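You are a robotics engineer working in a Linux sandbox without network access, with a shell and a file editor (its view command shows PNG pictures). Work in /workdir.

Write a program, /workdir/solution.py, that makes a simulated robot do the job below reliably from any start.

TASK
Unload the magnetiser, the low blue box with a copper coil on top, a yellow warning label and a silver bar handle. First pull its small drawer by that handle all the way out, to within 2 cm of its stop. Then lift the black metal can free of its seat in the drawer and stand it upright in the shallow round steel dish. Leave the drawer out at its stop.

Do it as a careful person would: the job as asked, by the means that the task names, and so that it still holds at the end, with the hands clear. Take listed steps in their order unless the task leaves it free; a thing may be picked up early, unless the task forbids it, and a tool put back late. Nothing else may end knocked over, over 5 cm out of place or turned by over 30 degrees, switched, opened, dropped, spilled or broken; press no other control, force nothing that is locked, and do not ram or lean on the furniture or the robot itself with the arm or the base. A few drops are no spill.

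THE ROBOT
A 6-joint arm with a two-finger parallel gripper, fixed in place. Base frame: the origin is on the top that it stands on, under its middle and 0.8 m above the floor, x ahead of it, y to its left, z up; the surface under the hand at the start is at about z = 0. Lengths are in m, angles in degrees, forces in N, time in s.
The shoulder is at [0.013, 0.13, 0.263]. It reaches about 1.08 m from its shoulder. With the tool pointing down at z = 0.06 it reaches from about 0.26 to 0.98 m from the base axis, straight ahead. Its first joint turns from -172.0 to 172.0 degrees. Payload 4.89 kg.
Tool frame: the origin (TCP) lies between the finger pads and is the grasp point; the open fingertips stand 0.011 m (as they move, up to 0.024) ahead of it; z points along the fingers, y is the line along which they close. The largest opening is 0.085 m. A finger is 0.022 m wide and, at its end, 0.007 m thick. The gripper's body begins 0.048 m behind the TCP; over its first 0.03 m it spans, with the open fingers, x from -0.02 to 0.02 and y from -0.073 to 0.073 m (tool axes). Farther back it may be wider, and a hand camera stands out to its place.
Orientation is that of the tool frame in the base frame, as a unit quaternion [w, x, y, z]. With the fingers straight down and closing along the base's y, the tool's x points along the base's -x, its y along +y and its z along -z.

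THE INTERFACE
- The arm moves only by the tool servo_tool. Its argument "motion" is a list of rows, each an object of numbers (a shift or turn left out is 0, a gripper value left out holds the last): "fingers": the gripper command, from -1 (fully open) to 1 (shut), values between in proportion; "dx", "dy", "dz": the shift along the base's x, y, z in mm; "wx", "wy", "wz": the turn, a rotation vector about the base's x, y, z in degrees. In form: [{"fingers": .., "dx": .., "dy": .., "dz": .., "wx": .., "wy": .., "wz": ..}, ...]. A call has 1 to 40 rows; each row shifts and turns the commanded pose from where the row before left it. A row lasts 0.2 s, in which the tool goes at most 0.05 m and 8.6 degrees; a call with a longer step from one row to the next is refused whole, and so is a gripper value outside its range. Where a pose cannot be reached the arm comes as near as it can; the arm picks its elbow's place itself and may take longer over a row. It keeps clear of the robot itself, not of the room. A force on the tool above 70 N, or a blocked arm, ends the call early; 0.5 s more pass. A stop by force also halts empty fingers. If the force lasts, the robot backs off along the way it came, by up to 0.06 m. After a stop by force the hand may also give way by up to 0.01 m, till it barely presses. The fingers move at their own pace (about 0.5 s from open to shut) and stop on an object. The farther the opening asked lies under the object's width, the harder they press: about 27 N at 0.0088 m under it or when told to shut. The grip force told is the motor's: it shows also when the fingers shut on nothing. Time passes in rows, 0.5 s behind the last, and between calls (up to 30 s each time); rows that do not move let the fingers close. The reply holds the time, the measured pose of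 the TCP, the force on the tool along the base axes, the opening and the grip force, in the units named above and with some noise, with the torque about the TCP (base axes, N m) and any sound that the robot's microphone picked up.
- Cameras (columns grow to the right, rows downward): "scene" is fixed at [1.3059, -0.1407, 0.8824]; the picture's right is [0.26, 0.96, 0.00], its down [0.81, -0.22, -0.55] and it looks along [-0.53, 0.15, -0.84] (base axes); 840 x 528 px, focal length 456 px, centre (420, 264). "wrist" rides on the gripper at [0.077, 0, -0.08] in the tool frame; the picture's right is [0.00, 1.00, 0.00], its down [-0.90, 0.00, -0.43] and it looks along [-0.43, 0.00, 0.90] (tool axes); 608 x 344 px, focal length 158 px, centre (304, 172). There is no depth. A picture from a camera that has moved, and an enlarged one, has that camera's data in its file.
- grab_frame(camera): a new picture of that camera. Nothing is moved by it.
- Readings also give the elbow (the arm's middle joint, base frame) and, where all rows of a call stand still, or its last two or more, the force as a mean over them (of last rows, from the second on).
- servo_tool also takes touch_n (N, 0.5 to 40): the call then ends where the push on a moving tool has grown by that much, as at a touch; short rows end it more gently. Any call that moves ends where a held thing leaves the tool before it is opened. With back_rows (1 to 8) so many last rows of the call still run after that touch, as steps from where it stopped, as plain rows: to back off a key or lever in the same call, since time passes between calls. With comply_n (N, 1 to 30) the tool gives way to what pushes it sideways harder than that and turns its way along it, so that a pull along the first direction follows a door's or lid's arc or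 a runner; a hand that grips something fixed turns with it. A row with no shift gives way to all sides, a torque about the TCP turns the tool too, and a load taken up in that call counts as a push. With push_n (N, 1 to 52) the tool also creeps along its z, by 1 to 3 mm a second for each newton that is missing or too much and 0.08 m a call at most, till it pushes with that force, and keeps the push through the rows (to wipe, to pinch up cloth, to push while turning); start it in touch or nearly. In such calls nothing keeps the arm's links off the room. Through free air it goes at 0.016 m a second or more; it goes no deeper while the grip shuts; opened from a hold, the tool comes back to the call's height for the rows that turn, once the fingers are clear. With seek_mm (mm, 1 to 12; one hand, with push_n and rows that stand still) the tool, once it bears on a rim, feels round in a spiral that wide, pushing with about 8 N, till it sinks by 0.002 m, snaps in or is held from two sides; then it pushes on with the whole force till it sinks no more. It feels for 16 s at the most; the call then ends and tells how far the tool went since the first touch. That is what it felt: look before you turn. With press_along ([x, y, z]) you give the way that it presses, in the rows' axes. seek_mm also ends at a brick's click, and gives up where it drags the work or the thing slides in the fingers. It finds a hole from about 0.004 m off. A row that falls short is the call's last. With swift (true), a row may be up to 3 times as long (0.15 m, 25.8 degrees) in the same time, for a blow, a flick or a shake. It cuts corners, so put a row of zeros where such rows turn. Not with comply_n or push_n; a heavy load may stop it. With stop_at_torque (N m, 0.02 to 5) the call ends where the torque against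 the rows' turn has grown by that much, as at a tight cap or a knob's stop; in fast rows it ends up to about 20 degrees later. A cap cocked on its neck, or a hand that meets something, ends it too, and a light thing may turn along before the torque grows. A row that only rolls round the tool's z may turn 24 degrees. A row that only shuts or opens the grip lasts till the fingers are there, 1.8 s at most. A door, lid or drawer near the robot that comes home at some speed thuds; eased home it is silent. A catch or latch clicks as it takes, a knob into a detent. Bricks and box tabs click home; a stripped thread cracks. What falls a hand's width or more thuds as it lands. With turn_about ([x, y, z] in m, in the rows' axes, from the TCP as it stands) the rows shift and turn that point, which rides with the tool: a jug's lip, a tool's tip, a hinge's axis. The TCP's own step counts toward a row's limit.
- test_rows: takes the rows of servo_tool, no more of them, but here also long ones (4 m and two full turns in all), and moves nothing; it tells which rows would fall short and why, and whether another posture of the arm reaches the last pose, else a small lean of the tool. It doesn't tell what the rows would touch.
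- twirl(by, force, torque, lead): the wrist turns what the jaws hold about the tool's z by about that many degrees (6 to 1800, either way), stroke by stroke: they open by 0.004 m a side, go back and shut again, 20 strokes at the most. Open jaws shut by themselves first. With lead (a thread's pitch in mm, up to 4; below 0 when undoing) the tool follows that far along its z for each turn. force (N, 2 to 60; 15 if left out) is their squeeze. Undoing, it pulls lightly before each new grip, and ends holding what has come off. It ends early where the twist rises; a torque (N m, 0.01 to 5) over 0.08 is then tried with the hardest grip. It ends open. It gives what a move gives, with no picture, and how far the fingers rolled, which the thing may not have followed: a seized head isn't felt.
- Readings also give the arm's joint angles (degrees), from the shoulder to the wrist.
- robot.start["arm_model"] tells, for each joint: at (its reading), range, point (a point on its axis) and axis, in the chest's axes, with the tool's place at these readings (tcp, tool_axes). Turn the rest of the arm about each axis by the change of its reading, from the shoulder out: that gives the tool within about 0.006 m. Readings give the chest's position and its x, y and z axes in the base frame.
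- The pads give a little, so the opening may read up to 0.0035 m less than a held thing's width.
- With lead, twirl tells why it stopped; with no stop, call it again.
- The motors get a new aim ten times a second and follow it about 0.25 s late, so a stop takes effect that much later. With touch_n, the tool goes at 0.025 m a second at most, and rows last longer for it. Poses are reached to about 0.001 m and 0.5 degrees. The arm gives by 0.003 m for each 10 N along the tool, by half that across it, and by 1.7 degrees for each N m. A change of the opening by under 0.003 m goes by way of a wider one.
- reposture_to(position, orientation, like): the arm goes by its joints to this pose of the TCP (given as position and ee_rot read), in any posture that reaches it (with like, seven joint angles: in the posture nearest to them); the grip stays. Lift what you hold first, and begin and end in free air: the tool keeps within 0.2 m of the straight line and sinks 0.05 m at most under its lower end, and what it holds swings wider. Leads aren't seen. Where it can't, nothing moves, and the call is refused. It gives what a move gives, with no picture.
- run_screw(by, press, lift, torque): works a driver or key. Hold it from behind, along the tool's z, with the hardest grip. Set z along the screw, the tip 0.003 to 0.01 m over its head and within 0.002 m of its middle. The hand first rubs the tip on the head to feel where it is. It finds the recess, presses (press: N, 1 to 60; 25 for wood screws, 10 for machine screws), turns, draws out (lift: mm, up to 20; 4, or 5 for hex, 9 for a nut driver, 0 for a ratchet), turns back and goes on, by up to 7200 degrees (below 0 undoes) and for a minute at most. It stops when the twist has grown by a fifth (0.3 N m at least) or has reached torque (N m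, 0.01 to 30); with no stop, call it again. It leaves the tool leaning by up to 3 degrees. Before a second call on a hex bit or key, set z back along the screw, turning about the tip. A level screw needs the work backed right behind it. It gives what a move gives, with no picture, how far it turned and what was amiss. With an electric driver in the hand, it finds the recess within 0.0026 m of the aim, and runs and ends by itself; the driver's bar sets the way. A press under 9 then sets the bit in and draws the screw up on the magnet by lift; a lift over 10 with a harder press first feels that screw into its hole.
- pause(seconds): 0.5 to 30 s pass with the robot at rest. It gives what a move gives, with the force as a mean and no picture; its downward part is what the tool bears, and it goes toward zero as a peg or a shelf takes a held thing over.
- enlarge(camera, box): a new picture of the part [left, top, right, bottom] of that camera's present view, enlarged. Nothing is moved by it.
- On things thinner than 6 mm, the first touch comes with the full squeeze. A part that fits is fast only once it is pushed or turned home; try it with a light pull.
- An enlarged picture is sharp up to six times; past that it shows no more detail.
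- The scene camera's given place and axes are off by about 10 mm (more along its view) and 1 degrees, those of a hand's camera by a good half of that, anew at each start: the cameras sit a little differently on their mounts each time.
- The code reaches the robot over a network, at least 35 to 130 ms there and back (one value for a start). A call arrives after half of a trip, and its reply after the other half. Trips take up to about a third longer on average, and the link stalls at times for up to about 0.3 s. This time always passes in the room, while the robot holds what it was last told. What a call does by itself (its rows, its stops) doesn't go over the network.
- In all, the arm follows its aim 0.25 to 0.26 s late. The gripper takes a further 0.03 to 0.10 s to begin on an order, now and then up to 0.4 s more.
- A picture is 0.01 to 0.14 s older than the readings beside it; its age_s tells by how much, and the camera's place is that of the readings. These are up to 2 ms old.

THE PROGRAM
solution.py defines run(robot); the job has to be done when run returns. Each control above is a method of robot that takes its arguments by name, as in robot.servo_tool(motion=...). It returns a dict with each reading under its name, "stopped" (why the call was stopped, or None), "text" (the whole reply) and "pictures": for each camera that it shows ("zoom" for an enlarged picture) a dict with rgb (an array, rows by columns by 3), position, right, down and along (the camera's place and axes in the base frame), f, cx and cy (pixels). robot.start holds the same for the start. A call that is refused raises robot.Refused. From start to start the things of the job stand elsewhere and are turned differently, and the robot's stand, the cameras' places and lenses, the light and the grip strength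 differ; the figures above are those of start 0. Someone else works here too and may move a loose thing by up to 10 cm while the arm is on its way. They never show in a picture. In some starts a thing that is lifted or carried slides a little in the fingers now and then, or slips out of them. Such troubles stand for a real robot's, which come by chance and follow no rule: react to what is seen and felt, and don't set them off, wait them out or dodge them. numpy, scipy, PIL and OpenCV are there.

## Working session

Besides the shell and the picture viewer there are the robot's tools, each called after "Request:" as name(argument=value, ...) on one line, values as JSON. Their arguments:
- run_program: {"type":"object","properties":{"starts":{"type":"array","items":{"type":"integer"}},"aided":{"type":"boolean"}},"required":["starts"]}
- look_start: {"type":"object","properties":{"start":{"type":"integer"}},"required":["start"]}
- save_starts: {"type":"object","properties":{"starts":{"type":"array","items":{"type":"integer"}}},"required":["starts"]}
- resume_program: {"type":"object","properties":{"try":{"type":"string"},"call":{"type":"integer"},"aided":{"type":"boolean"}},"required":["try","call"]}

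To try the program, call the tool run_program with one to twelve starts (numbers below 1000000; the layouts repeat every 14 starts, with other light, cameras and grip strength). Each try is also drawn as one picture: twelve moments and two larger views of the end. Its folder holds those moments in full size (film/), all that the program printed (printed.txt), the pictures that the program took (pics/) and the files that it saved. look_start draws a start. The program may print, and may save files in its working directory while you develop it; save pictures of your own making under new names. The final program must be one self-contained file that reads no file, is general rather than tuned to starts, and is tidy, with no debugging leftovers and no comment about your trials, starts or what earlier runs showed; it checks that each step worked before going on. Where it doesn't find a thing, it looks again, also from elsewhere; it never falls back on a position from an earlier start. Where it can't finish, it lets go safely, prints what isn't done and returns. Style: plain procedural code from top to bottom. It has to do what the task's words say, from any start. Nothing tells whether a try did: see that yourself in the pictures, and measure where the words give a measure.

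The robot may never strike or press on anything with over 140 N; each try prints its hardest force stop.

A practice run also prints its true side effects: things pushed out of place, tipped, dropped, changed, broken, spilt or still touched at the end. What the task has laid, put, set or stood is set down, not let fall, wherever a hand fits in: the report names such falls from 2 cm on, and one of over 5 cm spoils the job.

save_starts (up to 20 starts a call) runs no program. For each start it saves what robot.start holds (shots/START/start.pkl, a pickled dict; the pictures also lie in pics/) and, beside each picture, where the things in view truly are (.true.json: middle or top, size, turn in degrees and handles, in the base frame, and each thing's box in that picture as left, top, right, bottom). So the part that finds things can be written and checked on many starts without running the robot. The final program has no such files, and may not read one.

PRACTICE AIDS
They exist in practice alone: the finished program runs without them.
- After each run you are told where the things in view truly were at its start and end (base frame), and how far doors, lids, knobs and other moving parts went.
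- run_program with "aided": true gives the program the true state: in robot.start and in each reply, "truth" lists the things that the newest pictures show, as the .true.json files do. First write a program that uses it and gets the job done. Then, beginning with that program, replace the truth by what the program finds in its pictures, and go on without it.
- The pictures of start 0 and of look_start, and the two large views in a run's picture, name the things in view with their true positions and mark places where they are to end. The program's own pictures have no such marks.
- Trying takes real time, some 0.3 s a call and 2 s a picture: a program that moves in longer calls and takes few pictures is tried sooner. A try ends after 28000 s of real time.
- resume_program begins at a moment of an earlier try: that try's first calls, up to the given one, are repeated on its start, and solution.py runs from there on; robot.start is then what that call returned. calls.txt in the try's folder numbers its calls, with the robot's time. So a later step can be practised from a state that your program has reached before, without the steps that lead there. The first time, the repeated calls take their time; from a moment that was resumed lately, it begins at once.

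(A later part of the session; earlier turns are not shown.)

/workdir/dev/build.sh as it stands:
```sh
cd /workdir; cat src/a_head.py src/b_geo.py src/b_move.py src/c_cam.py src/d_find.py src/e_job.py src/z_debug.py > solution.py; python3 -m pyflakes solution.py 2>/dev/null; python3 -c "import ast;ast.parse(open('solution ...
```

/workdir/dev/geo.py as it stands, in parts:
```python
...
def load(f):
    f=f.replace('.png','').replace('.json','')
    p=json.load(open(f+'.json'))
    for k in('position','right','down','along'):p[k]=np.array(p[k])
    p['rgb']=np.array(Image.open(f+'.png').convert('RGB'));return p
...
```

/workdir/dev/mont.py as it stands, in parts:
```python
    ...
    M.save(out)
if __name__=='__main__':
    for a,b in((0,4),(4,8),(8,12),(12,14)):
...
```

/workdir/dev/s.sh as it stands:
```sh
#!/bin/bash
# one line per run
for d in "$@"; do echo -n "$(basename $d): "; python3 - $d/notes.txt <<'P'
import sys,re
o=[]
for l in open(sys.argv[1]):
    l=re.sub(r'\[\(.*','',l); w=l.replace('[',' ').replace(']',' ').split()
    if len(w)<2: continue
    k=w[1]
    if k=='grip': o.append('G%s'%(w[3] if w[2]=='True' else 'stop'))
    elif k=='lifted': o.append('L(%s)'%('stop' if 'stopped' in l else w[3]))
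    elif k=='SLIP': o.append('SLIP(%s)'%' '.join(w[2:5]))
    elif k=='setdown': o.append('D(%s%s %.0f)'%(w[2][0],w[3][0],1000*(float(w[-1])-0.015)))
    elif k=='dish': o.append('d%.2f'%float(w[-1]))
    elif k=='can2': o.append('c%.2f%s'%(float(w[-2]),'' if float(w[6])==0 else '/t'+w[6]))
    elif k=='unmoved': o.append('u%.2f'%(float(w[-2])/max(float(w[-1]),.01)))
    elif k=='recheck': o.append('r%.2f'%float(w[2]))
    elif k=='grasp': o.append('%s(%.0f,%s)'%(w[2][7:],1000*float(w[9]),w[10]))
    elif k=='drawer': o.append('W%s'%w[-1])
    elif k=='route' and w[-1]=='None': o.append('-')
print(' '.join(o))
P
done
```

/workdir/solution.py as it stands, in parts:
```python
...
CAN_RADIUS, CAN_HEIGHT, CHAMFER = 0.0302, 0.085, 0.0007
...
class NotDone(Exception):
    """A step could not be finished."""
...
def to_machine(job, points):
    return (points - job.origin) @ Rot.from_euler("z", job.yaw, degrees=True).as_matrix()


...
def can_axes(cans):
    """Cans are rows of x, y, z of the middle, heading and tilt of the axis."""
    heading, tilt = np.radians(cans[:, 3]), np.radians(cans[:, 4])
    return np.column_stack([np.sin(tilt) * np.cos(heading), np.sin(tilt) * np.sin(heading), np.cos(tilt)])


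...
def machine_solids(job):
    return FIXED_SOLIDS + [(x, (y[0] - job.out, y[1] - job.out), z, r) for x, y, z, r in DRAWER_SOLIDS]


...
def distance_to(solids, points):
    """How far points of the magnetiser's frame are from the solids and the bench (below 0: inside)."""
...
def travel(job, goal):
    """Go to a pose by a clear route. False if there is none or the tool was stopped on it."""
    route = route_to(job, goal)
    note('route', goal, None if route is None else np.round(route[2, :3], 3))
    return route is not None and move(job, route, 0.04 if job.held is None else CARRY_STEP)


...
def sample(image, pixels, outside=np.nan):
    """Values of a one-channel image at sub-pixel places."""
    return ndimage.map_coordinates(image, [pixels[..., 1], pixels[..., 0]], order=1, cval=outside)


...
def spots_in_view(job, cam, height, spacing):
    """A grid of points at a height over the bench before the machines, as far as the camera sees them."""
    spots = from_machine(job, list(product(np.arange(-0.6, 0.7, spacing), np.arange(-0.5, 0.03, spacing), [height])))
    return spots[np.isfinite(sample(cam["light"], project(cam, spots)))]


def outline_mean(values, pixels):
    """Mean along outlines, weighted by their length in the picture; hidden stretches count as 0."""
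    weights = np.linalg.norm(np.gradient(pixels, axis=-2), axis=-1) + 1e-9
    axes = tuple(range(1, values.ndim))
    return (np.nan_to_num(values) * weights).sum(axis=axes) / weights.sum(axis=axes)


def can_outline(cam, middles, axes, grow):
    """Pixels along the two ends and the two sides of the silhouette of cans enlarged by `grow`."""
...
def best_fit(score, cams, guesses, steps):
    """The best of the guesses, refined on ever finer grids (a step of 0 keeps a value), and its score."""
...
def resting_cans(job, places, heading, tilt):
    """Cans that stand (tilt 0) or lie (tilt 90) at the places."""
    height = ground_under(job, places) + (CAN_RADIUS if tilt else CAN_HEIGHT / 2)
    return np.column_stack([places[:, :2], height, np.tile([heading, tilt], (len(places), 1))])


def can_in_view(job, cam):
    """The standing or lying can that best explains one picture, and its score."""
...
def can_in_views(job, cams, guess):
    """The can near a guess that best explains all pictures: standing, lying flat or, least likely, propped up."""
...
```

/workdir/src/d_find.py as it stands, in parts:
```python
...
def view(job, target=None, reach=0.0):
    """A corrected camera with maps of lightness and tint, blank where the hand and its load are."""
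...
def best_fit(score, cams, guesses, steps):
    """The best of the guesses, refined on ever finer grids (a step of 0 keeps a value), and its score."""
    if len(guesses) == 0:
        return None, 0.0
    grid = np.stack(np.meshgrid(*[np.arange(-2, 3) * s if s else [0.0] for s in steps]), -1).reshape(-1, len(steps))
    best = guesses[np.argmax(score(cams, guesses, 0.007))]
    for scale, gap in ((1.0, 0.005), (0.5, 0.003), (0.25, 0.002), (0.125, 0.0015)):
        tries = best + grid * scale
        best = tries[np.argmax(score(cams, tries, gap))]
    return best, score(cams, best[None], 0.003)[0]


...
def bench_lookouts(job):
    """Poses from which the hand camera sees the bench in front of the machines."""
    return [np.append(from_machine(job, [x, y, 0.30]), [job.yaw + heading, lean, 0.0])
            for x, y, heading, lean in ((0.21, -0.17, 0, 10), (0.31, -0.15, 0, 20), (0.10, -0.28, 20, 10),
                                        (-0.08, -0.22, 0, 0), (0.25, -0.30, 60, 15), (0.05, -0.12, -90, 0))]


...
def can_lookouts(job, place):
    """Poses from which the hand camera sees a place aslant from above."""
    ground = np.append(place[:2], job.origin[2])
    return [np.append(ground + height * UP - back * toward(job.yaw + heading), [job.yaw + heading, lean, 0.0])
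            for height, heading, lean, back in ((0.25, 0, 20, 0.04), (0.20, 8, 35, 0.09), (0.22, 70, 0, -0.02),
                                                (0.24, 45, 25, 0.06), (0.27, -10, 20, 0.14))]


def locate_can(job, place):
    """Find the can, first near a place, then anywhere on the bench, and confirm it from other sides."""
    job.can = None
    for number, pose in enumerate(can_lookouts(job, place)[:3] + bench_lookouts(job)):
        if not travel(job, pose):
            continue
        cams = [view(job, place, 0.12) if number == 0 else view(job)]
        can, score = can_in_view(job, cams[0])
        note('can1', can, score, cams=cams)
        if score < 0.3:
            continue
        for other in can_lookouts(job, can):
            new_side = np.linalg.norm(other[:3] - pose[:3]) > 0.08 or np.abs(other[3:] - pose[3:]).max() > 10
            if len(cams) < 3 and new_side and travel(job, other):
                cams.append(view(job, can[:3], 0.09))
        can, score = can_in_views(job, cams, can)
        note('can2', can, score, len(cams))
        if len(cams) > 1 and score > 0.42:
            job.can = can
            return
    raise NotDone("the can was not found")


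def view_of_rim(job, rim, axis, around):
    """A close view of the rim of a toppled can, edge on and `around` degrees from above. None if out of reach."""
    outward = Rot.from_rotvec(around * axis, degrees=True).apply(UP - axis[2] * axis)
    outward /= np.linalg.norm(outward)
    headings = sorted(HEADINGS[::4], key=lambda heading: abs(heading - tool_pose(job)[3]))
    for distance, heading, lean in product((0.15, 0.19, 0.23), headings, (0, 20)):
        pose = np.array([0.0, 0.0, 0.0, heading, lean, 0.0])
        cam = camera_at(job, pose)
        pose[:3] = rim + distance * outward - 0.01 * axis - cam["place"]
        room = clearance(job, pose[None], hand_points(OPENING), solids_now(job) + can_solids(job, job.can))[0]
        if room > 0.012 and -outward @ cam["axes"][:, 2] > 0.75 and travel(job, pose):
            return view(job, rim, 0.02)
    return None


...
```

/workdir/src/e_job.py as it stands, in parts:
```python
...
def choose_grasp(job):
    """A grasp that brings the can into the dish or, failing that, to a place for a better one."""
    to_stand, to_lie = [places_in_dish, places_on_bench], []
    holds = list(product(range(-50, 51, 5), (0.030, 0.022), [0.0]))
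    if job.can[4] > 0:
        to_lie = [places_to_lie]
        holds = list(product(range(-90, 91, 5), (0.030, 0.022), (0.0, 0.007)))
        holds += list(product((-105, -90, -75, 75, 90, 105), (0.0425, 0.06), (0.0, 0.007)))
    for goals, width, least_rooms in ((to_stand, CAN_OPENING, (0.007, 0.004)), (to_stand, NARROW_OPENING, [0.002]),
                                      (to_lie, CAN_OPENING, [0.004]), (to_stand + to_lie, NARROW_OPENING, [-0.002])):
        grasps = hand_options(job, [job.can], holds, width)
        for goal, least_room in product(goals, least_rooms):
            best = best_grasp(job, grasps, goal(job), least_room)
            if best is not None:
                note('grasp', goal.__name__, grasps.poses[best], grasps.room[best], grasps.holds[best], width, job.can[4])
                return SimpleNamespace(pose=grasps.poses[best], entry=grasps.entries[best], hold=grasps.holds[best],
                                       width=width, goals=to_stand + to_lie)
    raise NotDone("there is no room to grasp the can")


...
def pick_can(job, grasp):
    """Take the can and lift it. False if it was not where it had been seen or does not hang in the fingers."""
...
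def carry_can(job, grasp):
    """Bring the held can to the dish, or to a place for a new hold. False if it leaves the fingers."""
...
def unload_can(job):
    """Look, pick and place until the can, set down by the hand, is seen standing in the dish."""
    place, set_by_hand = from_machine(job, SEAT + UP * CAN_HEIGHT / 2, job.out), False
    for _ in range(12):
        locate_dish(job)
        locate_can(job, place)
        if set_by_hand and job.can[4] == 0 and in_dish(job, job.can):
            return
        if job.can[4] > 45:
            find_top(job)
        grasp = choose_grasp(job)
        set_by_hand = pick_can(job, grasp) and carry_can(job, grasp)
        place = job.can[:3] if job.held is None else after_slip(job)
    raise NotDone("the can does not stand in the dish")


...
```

```bash
cd /workdir && bash dev/s.sh runs/020_* | cut -c1-420; grep -h " rim" runs/020_*/notes.txt | cut -c1-75; for s in 132 134; do echo == $s; sed -n '/SLIP/,$p' runs/020_start$s/notes.txt | grep -v "rim\|route\|views" | cut -c1-170; done
```

```text
020_start132: W0.1699 d0.81 c0.72 in_dish(15,-35.) r0.91 G0.0612 L(0.0612) SLIP(0.9732 0.0204 0.1673) d0.98 - - - - c0.52/t90.
020_start133: W0.1701 d0.97 c0.77 in_dish(18,-10.) r0.59 G0.0621 L(0.0617) SLIP(0.8901 0.0217 0.1719) d0.97 c0.65/t90. in_dish(9,-70.) r0.73 G0.0599 L(0.0599) SLIP(0.8108 0.0411 0.1869) d0.97 c0.72/t90. in_dish(15,-70.) r0.80 G0.061 L(stop) SLIP(0.8107 0.0512 0.087) d0.82 c0.75/t90. in_dish(15,-70.) r0.77 G0.0611 L(0.0611) u0.00 D(TT -3) u1.13 d0.73 - - c0.76 W0.1691
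020_start134: W0.1699 d0.92 c0.64 in_dish(18,-5.) r0.78 G0.0619 L(0.0619) SLIP(0.7564 0.0501 0.1838) d0.90 c0.43/t90. to_lie(5,105.) r0.31 d0.90 c0.56/t78.125 to_lie(13,-105.) r0.57 G0.0597 L(0.0597) u0.98 D(TT 1) u0.91 d0.98 c0.58/t90. in_dish(8,-75.) r0.67 G0.0592 L(0.0592) u0.08 D(TT -0) u1.10 d0.98 c0.62 W0.1695
020_start135: W0.17 d0.95 c0.83 in_dish(16,-5.) r0.78 G0.0619 L(0.0619) SLIP(0.7939 0.0556 0.1841) d0.95 c0.72/t90. to_lie(14,105.) r0.75 G0.0617 L(0.0617) u0.79 D(TT -1) u0.75 d0.95 c0.64/t90. in_dish(9,-70.) r0.64 G0.0615 L(0.0615) u0.00 D(TT -1) u1.41 d0.95 c0.69 W0.1698
020_start136: W0.1699 d0.97 c0.78 in_dish(16,-5.) r0.58 G0.062 L(0.062) SLIP(0.8545 0.0031 0.182) d0.97 c0.62 in_dish(14,0.) r0.60 G0.0619 L(0.0619) u1.01 D(TT 2) u0.99 d0.97 c0.69 W0.1699
020_start137: W0.1701 d0.98 c0.75 in_dish(14,10.) r0.77 G0.0611 L(0.0606) SLIP(0.7726 0.0499 0.1844) d0.98 c0.29 c0.76/t90. in_dish(10,-75.) r0.78 G0.0618 L(0.0618) u0.11 D(TT 7) u1.00 d0.98 c0.76 W0.17
020_start138: W0.1699 d0.91 c0.65 in_dish(17,-5.) r0.75 G0.0626 L(0.0626) SLIP(0.7491 0.0302 0.1842) d0.91 c0.76/t90. in_dish(5,65.) r0.76 G0.0595 L(0.0595) u0.83 D(TT 0) u0.08 d0.31 - d0.33 d0.60 D(TF 8) D(TT 7) d0.92 c0.69 W0.1697
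020_start139: W0.1697 d0.94 c0.75 in_dish(16,-5.) r0.53 G0.0591 L(0.0591) SLIP(0.791 0.0182 0.1852) d0.93 c0.60/t90. to_lie(7,90.) r0.59 G0.0621 L(0.0621) u0.86 D(TF 2) D(TT 2) u0.86 d0.94 c0.63/t90. in_dish(10,-70.) r0.61 G0.0617 L(0.0617) u0.00 D(TT 2) u1.00 d0.94 c0.71 W0.1696
122.6 rim 0 1 [ 0.9944  0.1351  0.0422  0.     90.    ] 0.0 [([0.888, -0.02
132.5 rim 0 -1 [ 0.9944  0.1351  0.0422  0.     90.    ] 0.0584 [([0.888, -
135.8 rim 30 1 [ 0.9944  0.1351  0.0422  0.     90.    ] -0.0024 [([0.888, 
137.6 rim 30 -1 [ 0.9944  0.1351  0.0422  0.     90.    ] 0.0562 [([0.888, 
137.6 rim -30 1 [ 0.9944  0.1351  0.0422  0.     90.    ] 0.0562 [([0.888, 
137.6 rim -30 -1 [ 0.9944  0.1351  0.0422  0.     90.    ] 0.0562 [([0.888,
133.9 rim 0 1 [  0.8208   0.0303   0.0309 168.125   90.    ] 0.1202 [([0.82
137.0 rim 0 -1 [  0.8208   0.0303   0.0309 168.125   90.    ] 0.1709 [([0.8
191.6 rim 0 1 [  0.8243   0.0441   0.0309 170.625   90.    ] 0.1581 [([0.82
193.4 rim 0 -1 [  0.8243   0.0441   0.0309 170.625   90.    ] 0.2044 [([0.8
237.3 rim 0 1 [  0.8248   0.0482   0.0309 171.25    90.    ] 0.148 [([0.824
239.2 rim 0 -1 [  0.8248   0.0482   0.0309 171.25    90.    ] 0.1937 [([0.8
123.8 rim 0 1 [  0.7791   0.1195   0.0425 128.75    90.    ] -0.0421 [([0.7
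125.7 rim 0 -1 [  0.7791   0.1195   0.0425 128.75    90.    ] 0.0088 [([0.7
125.7 rim 30 1 [  0.7791   0.1195   0.0425 128.75    90.    ] 0.0088 [([0.7
125.7 rim 30 -1 [  0.7791   0.1195   0.0425 128.75    90.    ] 0.0088 [([0.
130.3 rim -30 1 [  0.7791   0.1195   0.0425 128.75    90.    ] -0.0364 [([0
133.7 rim -30 -1 [  0.7791   0.1195   0.0425 128.75    90.    ] 0.0153 [([0
174.5 rim 0 1 [  0.795    0.1016   0.0385 134.375   78.125 ] 0.3047 [([0.79
176.3 rim 0 -1 [  0.795    0.1016   0.0385 134.375   78.125 ] 0.318 [([0.79
241.5 rim 0 1 [ 0.8488  0.001   0.0445 43.75   90.    ] -0.0252 [([0.848, 0
243.2 rim 0 -1 [ 0.8488  0.001   0.0445 43.75   90.    ] -0.2314 [([0.848, 
130.4 rim 0 1 [ 0.8591  0.0971  0.0299  0.     90.    ] 0.1759 [([0.86, 0.0
132.3 rim 0 -1 [ 0.8591  0.0971  0.0299  0.     90.    ] 0.2059 [([0.86, 0.
192.9 rim 0 1 [ 0.9284 -0.0426  0.0439 90.625  90.    ] 0.0003 [([0.929, -0
194.6 rim 0 -1 [ 0.9284 -0.0426  0.0439 90.625  90.    ] -0.1326 [([0.929, 
134.5 rim 0 1 [  0.8494   0.0075   0.0444 147.5     90.    ] -0.0122 [([0.8
136.2 rim 0 -1 [  0.8494   0.0075   0.0444 147.5     90.    ] -0.0741 [([0.
140.9 rim 30 1 [  0.8494   0.0075   0.0444 147.5     90.    ] -0.1206 [([0.
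142.6 rim 30 -1 [  0.8494   0.0075   0.0444 147.5     90.    ] -0.1644 [([0
123.2 rim 0 1 [ 0.8104  0.0934  0.0296  0.     90.    ] 0.1796 [([0.81, 0.0
125.0 rim 0 -1 [ 0.8104  0.0934  0.0296  0.     90.    ] 0.2138 [([0.81, 0.
131.6 rim 0 1 [ 0.8455  0.0569  0.0304 65.625  90.    ] 0.1186 [([0.844, 0.
133.4 rim 0 -1 [ 0.8455  0.0569  0.0304 65.625  90.    ] 0.1517 [([0.844, 0
199.6 rim 0 1 [ 0.9209 -0.0362  0.0444 89.375  90.    ] -0.0086 [([0.921, -
201.4 rim 0 -1 [ 0.9209 -0.0362  0.0444 89.375  90.    ] -0.1531 [([0.921, 
== 132
103.9 SLIP [   0.9732    0.0204    0.1673 -128.4669  -34.8259   -0.1248] dev drop 0.0001 [([0.888, -0.021, 0.03], 90, -93.0)]
116.3 dish [1.0626 0.0043 0.042 ] 0.9829 [([0.888, -0.021, 0.03], 90, -93.0)]
118.8 can1 [ 0.9942  0.1352  0.0422  0.625  90.    ] 0.54 [([0.888, -0.021, 0.03], 90, -93.0)]
122.6 can2 [ 0.9944  0.1351  0.0422  0.     90.    ] 0.515 2 [([0.888, -0.021, 0.03], 90, -93.0)]
== 134
95.0 SLIP [ 0.7564  0.0501  0.1838 67.7961 -5.215   0.0508] dev drop 0.0 [([0.794, 0.103, 0.039], 78, 26.0)]
104.3 dish [ 0.8567 -0.0032  0.0423] 0.9032 [([0.794, 0.103, 0.039], 78, 26.0)]
107.5 can1 [  0.7785   0.121    0.0425 125.625   90.    ] 0.5208 [([0.794, 0.103, 0.039], 78, 26.0)]
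114.2 can2 [  0.7791   0.1195   0.0425 128.75    90.    ] 0.4336 3 [([0.794, 0.103, 0.039], 78, 26.0)]
133.7 grasp places_to_lie [  0.7791   0.1195   0.0425 134.6046  13.8345 -23.2109] 0.0054 [105.       0.0425   0.    ] 0.078 90.0 [([0.794, 0.103, 0.039], 78, 26.0)]
150.0 recheck 0.3073 [  0.7895   0.113    0.0305 129.375   90.    ] 0.5325 [([0.794, 0.103, 0.039], 78, 26.0)]
157.1 dish [ 0.8567 -0.0032  0.0423] 0.8976 [([0.794, 0.103, 0.039], 78, 26.0)]
159.9 can1 [ 0.761   0.1075  0.0305 90.625  90.    ] 0.5057 [([0.794, 0.103, 0.039], 78, 26.0)]
166.7 can2 [  0.795    0.1016   0.0385 134.375   78.125 ] 0.5637 3 [([0.794, 0.103, 0.039], 78, 26.0)]
176.3 grasp places_to_lie [  0.795    0.1016   0.0385 -43.4572 -26.7359   8.2228] 0.0126 [-105.        0.0425    0.    ] 0.078 78.125 [([0.794, 0.103, 0.039], 78, 26.0)]
190.2 recheck 0.5729 [  0.7955   0.1015   0.0305 134.375   90.    ] 0.4933 [([0.794, 0.103, 0.039], 78, 26.0)]
197.8 grip True 0.0597 [ 0.0007 -0.0009  0.0013  0.1325  0.0264  0.1359] [([0.794, 0.103, 0.039], 78, 26.0)]
202.1 lifted None 0.0597 [-0.33, 0.05, -4.51] 0.15 [([0.786, 0.09, 0.097], 78, 26.0)]
203.2 release places_to_lie [  0.8567  -0.0032   0.0445  44.869  -15.       0.    ] [0.8222 0.0427 0.1295] [([0.786, 0.091, 0.097], 78, 26.0)]
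210.6 unmoved [ 0.8562 -0.0047  0.0423] 0.4823 0.4927 [([0.854, -0.005, 0.128], 90, 135.0)]
219.1 setdown True True -4.55 [-0.18, 0.26, -0.22] 0.0164 [([0.855, -0.005, 0.045], 90, 135.0)]
219.1 unmoved [ 0.8552 -0.0042  0.0423] 0.5042 0.5523 [([0.855, -0.005, 0.045], 90, 135.0)]
227.3 dish [ 0.8567 -0.0037  0.0423] 0.9781 [([0.848, 0.002, 0.044], 90, 134.0)]
229.3 can1 [  0.8512  -0.0217   0.0445 138.75    90.    ] 0.4069 [([0.848, 0.002, 0.044], 90, 134.0)]
236.2 can2 [ 0.8488  0.001   0.0445 43.75   90.    ] 0.5817 3 [([0.848, 0.002, 0.044], 90, 134.0)]
243.2 grasp places_in_dish [ 0.8487 -0.0016  0.051  39.7829 14.4775 15.5041] 0.0082 [-75.       0.0425   0.007 ] 0.078 270.0 [([0.848, 0.002, 0.044], 90, 134.0)]
251.4 recheck 0.6749 [ 0.8477 -0.0007  0.0445 43.75   90.    ] 0.637 [([0.848, 0.002, 0.044], 90, 134.0)]
258.9 grip True 0.0592 [-0.001   0.0008 -0.0001  0.0301  0.127   0.2859] [([0.848, 0.002, 0.044], 90, 134.0)]
262.1 lifted None 0.0592 [-0.01, 0.12, -4.72] 0.09 [([0.848, 0.002, 0.095], 90, 134.0)]
263.2 release places_in_dish [  0.8567  -0.0105   0.0586 -90.     -75.       0.    ] [ 0.8525 -0.0055  0.1436] [([0.848, 0.002, 0.095], 90, 134.0)]
273.0 unmoved [ 0.8592 -0.0157  0.0423] 0.0008 0.0 [([0.856, -0.003, 0.142], 0, -20.0)]
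281.6 setdown True True -4.42 [-0.05, -0.18, -0.42] 0.0148 [([0.856, -0.003, 0.057], 0, -19.0)]
281.6 unmoved [ 0.8562 -0.0012  0.0423] 0.1639 0.1486 [([0.856, -0.003, 0.057], 0, -19.0)]
291.4 dish [ 0.8567 -0.0037  0.0423] 0.9797 [([0.856, -0.003, 0.057], 0, -19.0)]
293.5 can1 [ 0.8542 -0.0032  0.0568  0.      0.    ] 0.6698 [([0.856, -0.003, 0.057], 0, -19.0)]
300.1 can2 [ 0.8551 -0.0038  0.0568  0.      0.    ] 0.6166 3 [([0.856, -0.003, 0.057], 0, -19.0)]
307.2 drawer 0.1692 0.1695 [([0.856, -0.003, 0.057], 0, -19.0)]
```

```bash
cd /workdir && cat dev/t_views.py; P=runs/020_start132/pics; ls $P | grep png | tail -9 | tr '\n' ' '; sed -n '/SLIP/,$p' runs/020_start132/notes.txt | grep  "route" | cut -c1-110 | head -9
```

```text
import pickle,sys
src=open('solution.py').read()
exec(src[:src.index('DEBUG = {}')])
from PIL import Image
keep,a,cams=pickle.load(open(sys.argv[1],'rb'))
job=SimpleNamespace(**keep)
ims=[]
for c in cams:
    im=np.ascontiguousarray(c['rgb']).copy()
    fits=a[1:] if a[0]=='views' else [a[1:]]
    for (can,sc),col in zip(fits,[(0,255,0),(255,0,0),(255,255,0)]):
        for l in can_outline(c,can[None,:3],can_axes(can[None]),0)[0]:
            cv2.polylines(im,[l.round().astype(np.int32)],False,col,1)
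    ims.append(im)
Image.fromarray(np.hstack(ims)).save('dev/a.png')
045_zoom.png 050_zoom.png 067_wrist.png 068_zoom.png 070_zoom.png 073_zoom.png 076_zoom.png 078_zoom.png 080_zoom.png 103.9 route [   0.9732    0.0204    0.2173 -128.4669  -34.8259   -0.1248] [0.973 0.02  0.217] [([0.888, -0.021
109.4 route [ 0.871  -0.0308  0.3     0.6434 10.      0.    ] [ 0.922 -0.005  0.3  ] [([0.888, -0.021, 0.03], 
116.3 route [ 0.9332  0.02    0.25    0.6434 20.      0.    ] [ 0.902 -0.006  0.3  ] [([0.888, -0.021, 0.03], 
118.8 route [ 0.9542  0.1348  0.25    0.6434 20.      0.    ] None [([0.888, -0.021, 0.03], 90, -93.0)]
118.8 route [ 0.9052  0.1217  0.2     8.6434 35.      0.    ] None [([0.888, -0.021, 0.03], 90, -93.0)]
118.8 route [ 1.0008  0.1541  0.22   70.6434  0.      0.    ] None [([0.888, -0.021, 0.03], 90, -93.0)]
118.8 route [ 0.9522  0.0923  0.24   45.6434 25.      0.    ] [0.943 0.056 0.249] [([0.888, -0.021, 0.03], 90,
122.6 route [ 0.856   0.158   0.27   -9.3566 20.      0.    ] None [([0.888, -0.021, 0.03], 90, -93.0)]
122.6 route [   0.9394    0.071     0.2048 -112.5       0.        0.    ] [0.946 0.082 0.241] [([0.888, -0.021
```

```bash
cd /workdir && P=runs/020_start132/pics; python3 dev/t_views.py runs/020_start132/cams_04_views.pkl && cp dev/a.png dev/b.png && python3 dev/t_views.py runs/020_start134/cams_04_views.pkl && python3 - <<'P'
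from PIL import Image
import numpy as np
a=np.array(Image.open('dev/b.png'));b=np.array(Image.open('dev/a.png'));w=np.array(Image.open('runs/020_start132/pics/067_wrist.png').convert('RGB'))
a=np.hstack([a,w[:a.shape[0]]]);W=min(a.shape[1],b.shape[1])
Image.fromarray(np.vstack([a[:,:W],b[:,:W]])).save('dev/a.png')
P
```

```text
(no output)
```

View /workdir/dev/a.png

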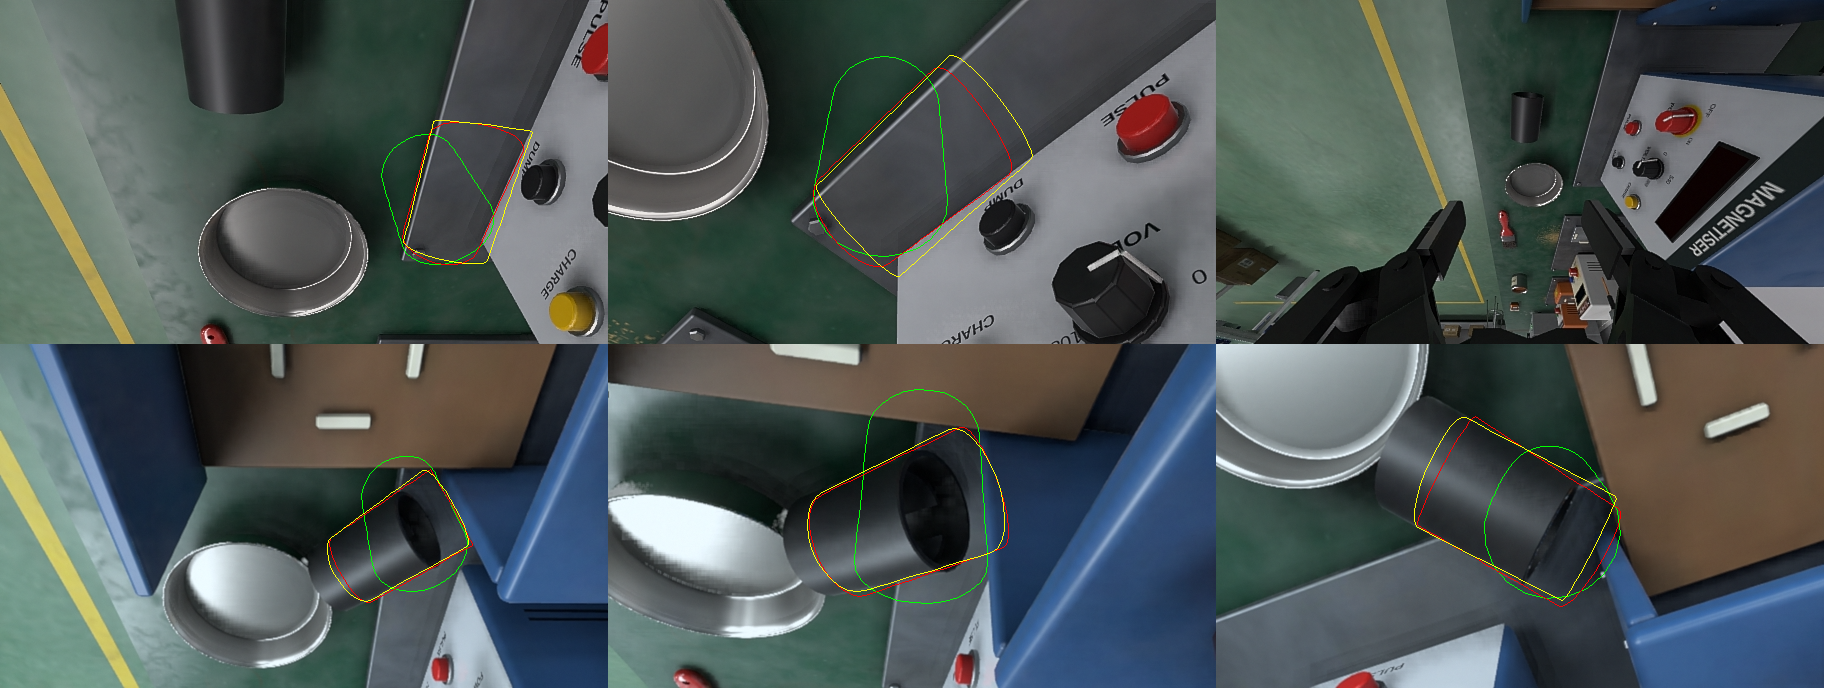

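```bash
cd /workdir && cat > dev/t_data.py <<'P'
import pickle,glob,numpy as np
out=[]
for g in sorted(glob.glob('runs/0*/cams_*_views.pkl')):
    try: k,a,cams=pickle.load(open(g,'rb'))
    except Exception as e: print(g,e); continue
    t=[(x['centre'],x.get('tilt')) for x in k['reading'].get('truth',[]) if x['name']=='magnet can']
    if not t or 'green' not in cams[0]: continue
    out.append((g,t[0],len(cams),[ (f[0].round(3).tolist(),round(float(f[1]),2)) for f in a[1:]]))
pickle.dump(out,open('dev/data.pkl','wb'))
print(len(out),sum(o[1][1]>0 for o in out))
for g,t,n,f in out:
    if t[1]>0:
        b=max(f,key=lambda x:x[1]); print(g[5:-10],t,n,b[1],'err %.0f'%(1000*np.linalg.norm(np.array(b[0][:3])-t[0])))
P
python3 dev/t_data.py; du -sh runs; sed -n '/^def outline_mean/,/^def dish_outline/p' solution.py | head -5
```

```text
155 61
011_start1/cams_04 ([0.851, 0.03, 0.03], 90) 3 0.75 err 1
011_start10/cams_04 ([0.907, -0.012, 0.044], 90) 3 0.39 err 57
011_start10/cams_06 ([0.907, -0.012, 0.044], 90) 3 0.78 err 3
011_start13/cams_04 ([0.815, 0.074, 0.03], 90) 3 0.52 err 12
011_start13/cams_06 ([0.78, 0.094, 0.03], 90) 3 0.61 err 2
011_start2/cams_04 ([0.789, 0.032, 0.03], 90) 3 0.57 err 1
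011_start4/cams_04 ([0.815, 0.09, 0.03], 90) 3 0.59 err 4
011_start7/cams_04 ([0.811, 0.052, 0.03], 90) 3 0.64 err 5
012_start10/cams_06 ([0.904, -0.008, 0.044], 90) 3 0.73 err 1
012_start13/cams_04 ([0.809, 0.029, 0.03], 90) 3 0.59 err 1
012_start13/cams_06 ([0.784, 0.063, 0.03], 90) 3 0.61 err 1
012_start4/cams_04 ([0.817, 0.076, 0.03], 90) 3 0.49 err 2
012_start7/cams_04 ([0.681, 0.03, 0.075], 67) 3 0.87 err 2
013_start10/cams_04 ([0.883, -0.02, 0.044], 90) 3 0.69 err 2
013_start10/cams_06 ([0.891, -0.023, 0.044], 90) 3 0.63 err 0
013_start10/cams_08 ([0.894, -0.003, 0.044], 90) 3 0.65 err 0
013_start13/cams_04 ([0.816, 0.041, 0.03], 90) 3 0.59 err 2
013_start4/cams_04 ([0.818, 0.093, 0.03], 90) 3 0.58 err 3
013_start4/cams_06 ([0.92, 0.003, 0.044], 90) 3 0.67 err 4
013_start4/cams_08 ([0.925, -0.008, 0.044], 90) 3 0.73 err 1
013_start4/cams_10 ([0.919, 0.008, 0.044], 90) 3 0.7 err 2
013_start4/cams_12 ([0.905, 0.009, 0.044], 90) 3 0.69 err 2
013_start4/cams_14 ([0.918, -0.008, 0.044], 90) 3 0.69 err 2
013_start4/cams_16 ([0.917, -0.019, 0.043], 90) 3 0.65 err 2
013_start4/cams_18 ([0.917, -0.016, 0.044], 90) 3 0.68 err 2
013_start4/cams_20 ([0.918, 0.005, 0.044], 90) 3 0.72 err 2
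013_start8/cams_04 ([0.706, 0.127, 0.06], 90) 3 0.54 err 0
013_start8/cams_06 ([0.846, -0.008, 0.044], 90) 3 0.52 err 1
013_start8/cams_08 ([0.835, -0.014, 0.044], 90) 3 0.49 err 2
013_start8/cams_11 ([0.831, -0.013, 0.044], 90) 3 0.28 err 78
013_start8/cams_13 ([0.831, -0.013, 0.044], 90) 3 0.14 err 270
013_start8/cams_15 ([0.831, -0.013, 0.044], 90) 3 0.2 err 205
013_start8/cams_17 ([0.831, -0.013, 0.044], 90) 1 0.39 err 606
013_start8/cams_19 ([0.831, -0.013, 0.044], 90) 3 0.57 err 1
013_start8/cams_21 ([0.833, -0.035, 0.044], 90) 3 0.48 err 2
013_start8/cams_23 ([0.948, 0.062, 0.03], 90) 3 0.59 err 0
013_start8/cams_25 ([0.949, 0.072, 0.03], 90) 3 0.58 err 1
018_start124/cams_04 ([0.823, -0.046, 0.044], 90) 3 0.7 err 1
018_start128/cams_04 ([0.819, 0.095, 0.03], 90) 3 0.65 err 2
018_start129/cams_04 ([1.048, 0.019, 0.057], 69) 3 0.82 err 0
018_start130/cams_04 ([0.813, 0.093, 0.03], 90) 3 0.54 err 2
019_start128/cams_06 ([0.82, -0.003, 0.03], 90) 3 0.51 err 3
019_start129/cams_05 ([0.937, 0.099, 0.037], 81) 1 0.79 err 325
019_start129/cams_07 ([0.937, 0.099, 0.037], 81) 3 0.28 err 240
019_start129/cams_09 ([0.937, 0.099, 0.037], 81) 3 0.47 err 9
019_start130/cams_04 ([0.809, 0.067, 0.03], 90) 3 0.47 err 1
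019_start130/cams_08 ([0.909, 0.001, 0.044], 90) 3 0.68 err 1
020_start132/cams_04 ([0.888, -0.021, 0.03], 90) 2 0.51 err 189
020_start133/cams_04 ([0.82, 0.031, 0.03], 90) 3 0.65 err 2
020_start133/cams_08 ([0.823, 0.045, 0.03], 90) 3 0.72 err 2
020_start133/cams_12 ([0.824, 0.049, 0.03], 90) 3 0.75 err 2
020_start134/cams_04 ([0.794, 0.103, 0.039], 78) 3 0.45 err 20
020_start134/cams_12 ([0.794, 0.103, 0.039], 78) 3 0.56 err 1
020_start134/cams_16 ([0.848, 0.002, 0.044], 90) 3 0.58 err 2
020_start135/cams_04 ([0.86, 0.097, 0.03], 90) 3 0.72 err 1
020_start135/cams_08 ([0.929, -0.044, 0.044], 90) 3 0.64 err 1
020_start137/cams_04 ([0.851, 0.009, 0.044], 90) 3 0.36 err 65
020_start137/cams_06 ([0.851, 0.009, 0.044], 90) 3 0.76 err 2
020_start138/cams_04 ([0.81, 0.095, 0.03], 90) 3 0.76 err 2
020_start139/cams_04 ([0.844, 0.058, 0.03], 90) 3 0.6 err 1
020_start139/cams_08 ([0.921, -0.036, 0.044], 90) 3 0.64 err 1
1.7G	runs
def outline_mean(values, pixels):
    """Mean along outlines, weighted by their length in the picture; hidden stretches count as 0."""
    weights = np.linalg.norm(np.gradient(pixels, axis=-2), axis=-1) + 1e-9
    axes = tuple(range(1, values.ndim))
    return (np.nan_to_num(values) * weights).sum(axis=axes) / weights.sum(axis=axes)
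```

```bash
cd /workdir && cat > dev/t_score.py <<'P'
import pickle,numpy as np,glob,sys,warnings
warnings.simplefilter('ignore')
src=open('solution.py').read()
exec(src[:src.index('DEBUG = {}')])
def note(*a,cams=None): pass
from multiprocessing import Pool
V=[float(x) for x in sys.argv[1].split(',')]
def can_score(cams, cans, gap):
    total = 0.0; sides=0.0
    for cam in cams:
        inner, outer = (can_outline(cam, cans[:, :3], can_axes(cans), grow) for grow in (-gap, gap))
        light, green, warm = (sample(cam[name], inner) for name in ("light", "green", "warm"))
        lighter = sample(cam["light"], outer) - light
        tint = np.hypot(sample(cam["green"], outer), sample(cam["warm"], outer)) - np.hypot(green, warm)
        black = np.clip((np.log(V[2]) - light) / 0.4, 0, 1) * np.clip((0.4 - np.hypot(green, warm)) / 0.2, 0, 1)
        v=np.tanh(np.maximum(lighter,V[1]*lighter) / V[3] + tint / 0.25) * black
        total = total + outline_mean(v, inner)
        sides = sides+np.nan_to_num(v).mean(axis=2)
    return ((1-V[0])*total+V[0]*sides.min(axis=1)) / len(cams)
def case(o):
    g,t,n,f=o
    k,a,cams=pickle.load(open(g,'rb'))
    cams=[{n:(v.astype(np.float32) if n in('light','green','warm') else v) for n,v in c.items()} for c in cams]
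    job=SimpleNamespace(**k);T=np.array(t[0])
    guess,s1=can_in_view(job,cams[0])
    if guess is None: return g,0,999,0,999,0
    can,s=can_in_views(job,cams,guess)
    spots=spots_in_view(job,cams[0],0.05,0.007)
    spots=spots[(np.linalg.norm((spots-T)[:,:2],axis=1)>0.05)&(np.linalg.norm((spots-f[0][0][:3])[:,:2],axis=1)<0.1)]
    ph=0
    for tilt,hs,turn in ((0,[0],0),(90,range(0,180,15),5)):
        c=resting_cans(job,spots,0,tilt);c=c[distance_to(machine_solids(job), to_machine(job, c[:, :3])) > CAN_RADIUS - 0.01]
        ph=max(ph,best_fit(can_score,cams,np.vstack([c+[0,0,0,h,0] for h in hs]),(0.002,0.002,0,turn,0))[1])
    return g,s1,1000*np.linalg.norm(guess[:3]-T),s,1000*np.linalg.norm(can[:3]-T),ph
if __name__=='__main__':
    D=pickle.load(open('dev/data.pkl','rb'))
    D=[o for o in D if o[1][1]>0 and '013_start4' not in o[0] and o[2]>1]+[o for o in D if o[1][1]==0][::4]
    R=Pool().map(case,D);A=np.array([r[1:] for r in R]);good=A[:,3]<5
    print(V,'good',good.sum(),'of',len(A),'s1 low',np.sort(A[good,0])[:4].round(2),'good s',np.percentile(A[good,2],[0,5,25,50]).round(2),'phantom',np.sort(A[:,4])[-4:].round(2),'err',np.percentile(A[good,3],[50,90]).round(1))
    print('  bad:',[(r[0][5:-10],round(float(r[3]),2),round(float(r[4]))) for r in R if r[4]>=5])
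P
export OMP_NUM_THREADS=1; time python3 dev/t_score.py 0,1,115,0.7; python3 dev/t_score.py 0.35,1,115,0.7
```

```text
[0.0, 1.0, 115.0, 0.7] good 67 of 74 s1 low [0.35 0.37 0.38 0.4 ] good s [0.46 0.49 0.58 0.7 ] phantom [0.38 0.39 0.45 0.51] err [1.4 2.5]
  bad: [('013_start8/cams_11', 0.22, 71), ('013_start8/cams_13', 0.12, 46), ('013_start8/cams_15', 0.09, 18), ('019_start129/cams_07', 0.12, 6), ('020_start132/cams_04', 0.51, 189), ('020_start134/cams_04', 0.43, 22), ('020_start137/cams_04', 0.29, 20)]
[0.35, 1.0, 115.0, 0.7] good 65 of 74 s1 low [0.26 0.27 0.27 0.31] good s [0.36 0.41 0.54 0.64] phantom [0.32 0.34 0.34 0.42] err [1.6 2.6]
  bad: [('011_start13/cams_04', 0.44, 13), ('012_start4/cams_04', 0.33, 19), ('013_start8/cams_11', 0.2, 71), ('013_start8/cams_13', 0.14, 47), ('013_start8/cams_15', 0.08, 74), ('019_start129/cams_07', 0.09, 7), ('020_start132/cams_04', 0.42, 192), ('020_start134/cams_12', 0.38, 9), ('020_start137/cams_04', 0.23, 82)]
real	3m38.988s
user	5m59.795s
sys	0m45.192s
```

```bash
cd /workdir && export OMP_NUM_THREADS=1; python3 dev/t_score.py 0,-0.6,150,0.6; python3 dev/t_score.py 0.3,-0.6,150,0.6
```

```text
[0.0, -0.6, 150.0, 0.6] good 67 of 74 s1 low [0.49 0.52 0.57 0.61] good s [0.58 0.63 0.73 0.78] phantom [0.49 0.49 0.51 0.64] err [1.6 2.4]
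  bad: [('013_start8/cams_11', 0.28, 72), ('013_start8/cams_13', 0.19, 386), ('013_start8/cams_15', 0.14, 45), ('019_start129/cams_07', 0.19, 6), ('020_start132/cams_04', 0.62, 190), ('020_start133/cams_04', 0.36, 109), ('020_start137/cams_04', 0.56, 30)]
[0.3, -0.6, 150.0, 0.6] good 67 of 74 s1 low [0.34 0.42 0.48 0.53] good s [0.5  0.59 0.68 0.73] phantom [0.45 0.47 0.48 0.51] err [1.6 2.5]
  bad: [('013_start8/cams_11', 0.26, 72), ('013_start8/cams_13', 0.13, 312), ('013_start8/cams_15', 0.12, 31), ('019_start129/cams_07', 0.18, 7), ('020_start132/cams_04', 0.53, 193), ('020_start133/cams_04', 0.31, 110), ('020_start137/cams_04', 0.51, 28)]
```

```bash
cd /workdir && python3 - <<'P'
p='src/d_find.py'; s=open(p).read()
a=s.index('def locate_can'); b=s.index('def view_of_rim')
s=s[:a]+'''def locate_can(job, place):
    """Look for the can, first near a place, then all over the bench, and check each find from other sides.
    The search goes on until a find is beyond doubt or the best one has been made twice."""
    job.can, best, best_score = None, None, 0.42
    for number, pose in enumerate(can_lookouts(job, place)[:3] + bench_lookouts(job)):
        if not travel(job, pose):
            continue
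        cams = [view(job, place, 0.16) if number == 0 else view(job)]
        can, score = can_in_view(job, cams[0])
        note('can1', can, score, cams=cams)
        if score < 0.3:
            continue
        for other in can_lookouts(job, can):
            new_side = np.linalg.norm(other[:3] - pose[:3]) > 0.08 or np.abs(other[3:] - pose[3:]).max() > 10
            if len(cams) < 3 and new_side and travel(job, other):
                cams.append(view(job, can[:3], 0.09))
        can, score = can_in_views(job, cams, can)
        note('can2', can, score, len(cams))
        again = best is not None and np.linalg.norm((can - best)[:3]) < 0.006
        if len(cams) > 1 and score > best_score:
            best, best_score = can, score
        if again or best_score > 0.6:
            break
    if best is None:
        raise NotDone("the can was not found")
    job.can = best


'''+s[b:]
open(p,'w').write(s)
p='src/e_job.py'; s=open(p).read()
s=s.replace('''    raise NotDone("there is no room to grasp the can")
''','''    return None
''').replace('''"""A grasp that brings the can into the dish or, failing that, to a place for a better one."""''','''"""A grasp that brings the can into the dish or, failing that, to a place for a better one. None without room."""''')
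s=s.replace("set_by_hand = pick_can(job, grasp) and carry_can(job, grasp)","set_by_hand = grasp is not None and pick_can(job, grasp) and carry_can(job, grasp)")
open(p,'w').write(s)
P
bash dev/build.sh; sed -n '/^def let_go/,/^def run/p' solution.py
```

```text
def let_go(job):
    """Put down what is left between the fingers, rise clear of it and open the hand."""
    pose = tool_pose(job)
    if job.reading["grip_width"] > CAN_RADIUS:
        lower_until_borne(job, np.concatenate([pose[:2], job.origin[2:], pose[3:]]))
    if job.reading["grip_width"] > CAN_RADIUS:
        set_fingers(job, CAN_OPENING)
    job.held = None
    travel(job, shifted(pose, 0.05 * UP))
    set_fingers(job, CAN_OPENING)


def after_slip(job):
    """The hold is lost: let the can come to rest. Returns the place at which to look for it first."""
    pose = tool_pose(job)
    note('SLIP', pose, job.reading['stopped'], job.reading['grip_width'])
    let_go(job)
    job.reading = job.robot.pause(seconds=2.0)
    return np.append(pose[:2], job.origin[2] + 0.05)


def unload_can(job):
    """Look, pick and place until the can, set down by the hand, is seen standing in the dish."""
    place, set_by_hand = from_machine(job, SEAT + UP * CAN_HEIGHT / 2, job.out), False
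    for _ in range(12):
        locate_dish(job)
        locate_can(job, place)
        if set_by_hand and job.can[4] == 0 and in_dish(job, job.can):
            return
        if job.can[4] > 45:
            find_top(job)
        grasp = choose_grasp(job)
        set_by_hand = grasp is not None and pick_can(job, grasp) and carry_can(job, grasp)
        place = job.can[:3] if job.held is None else after_slip(job)
    raise NotDone("the can does not stand in the dish")


def stand_clear(job):
    """Put down whatever is still held and take the open hand up out of the way."""
    if job.held is not None:
        let_go(job)
    if job.origin is not None:
        travel(job, np.append(from_machine(job, [0.05, -0.25, 0.33]), [job.yaw, 0, 0]))
    set_fingers(job, OPENING)


def run(robot):
```

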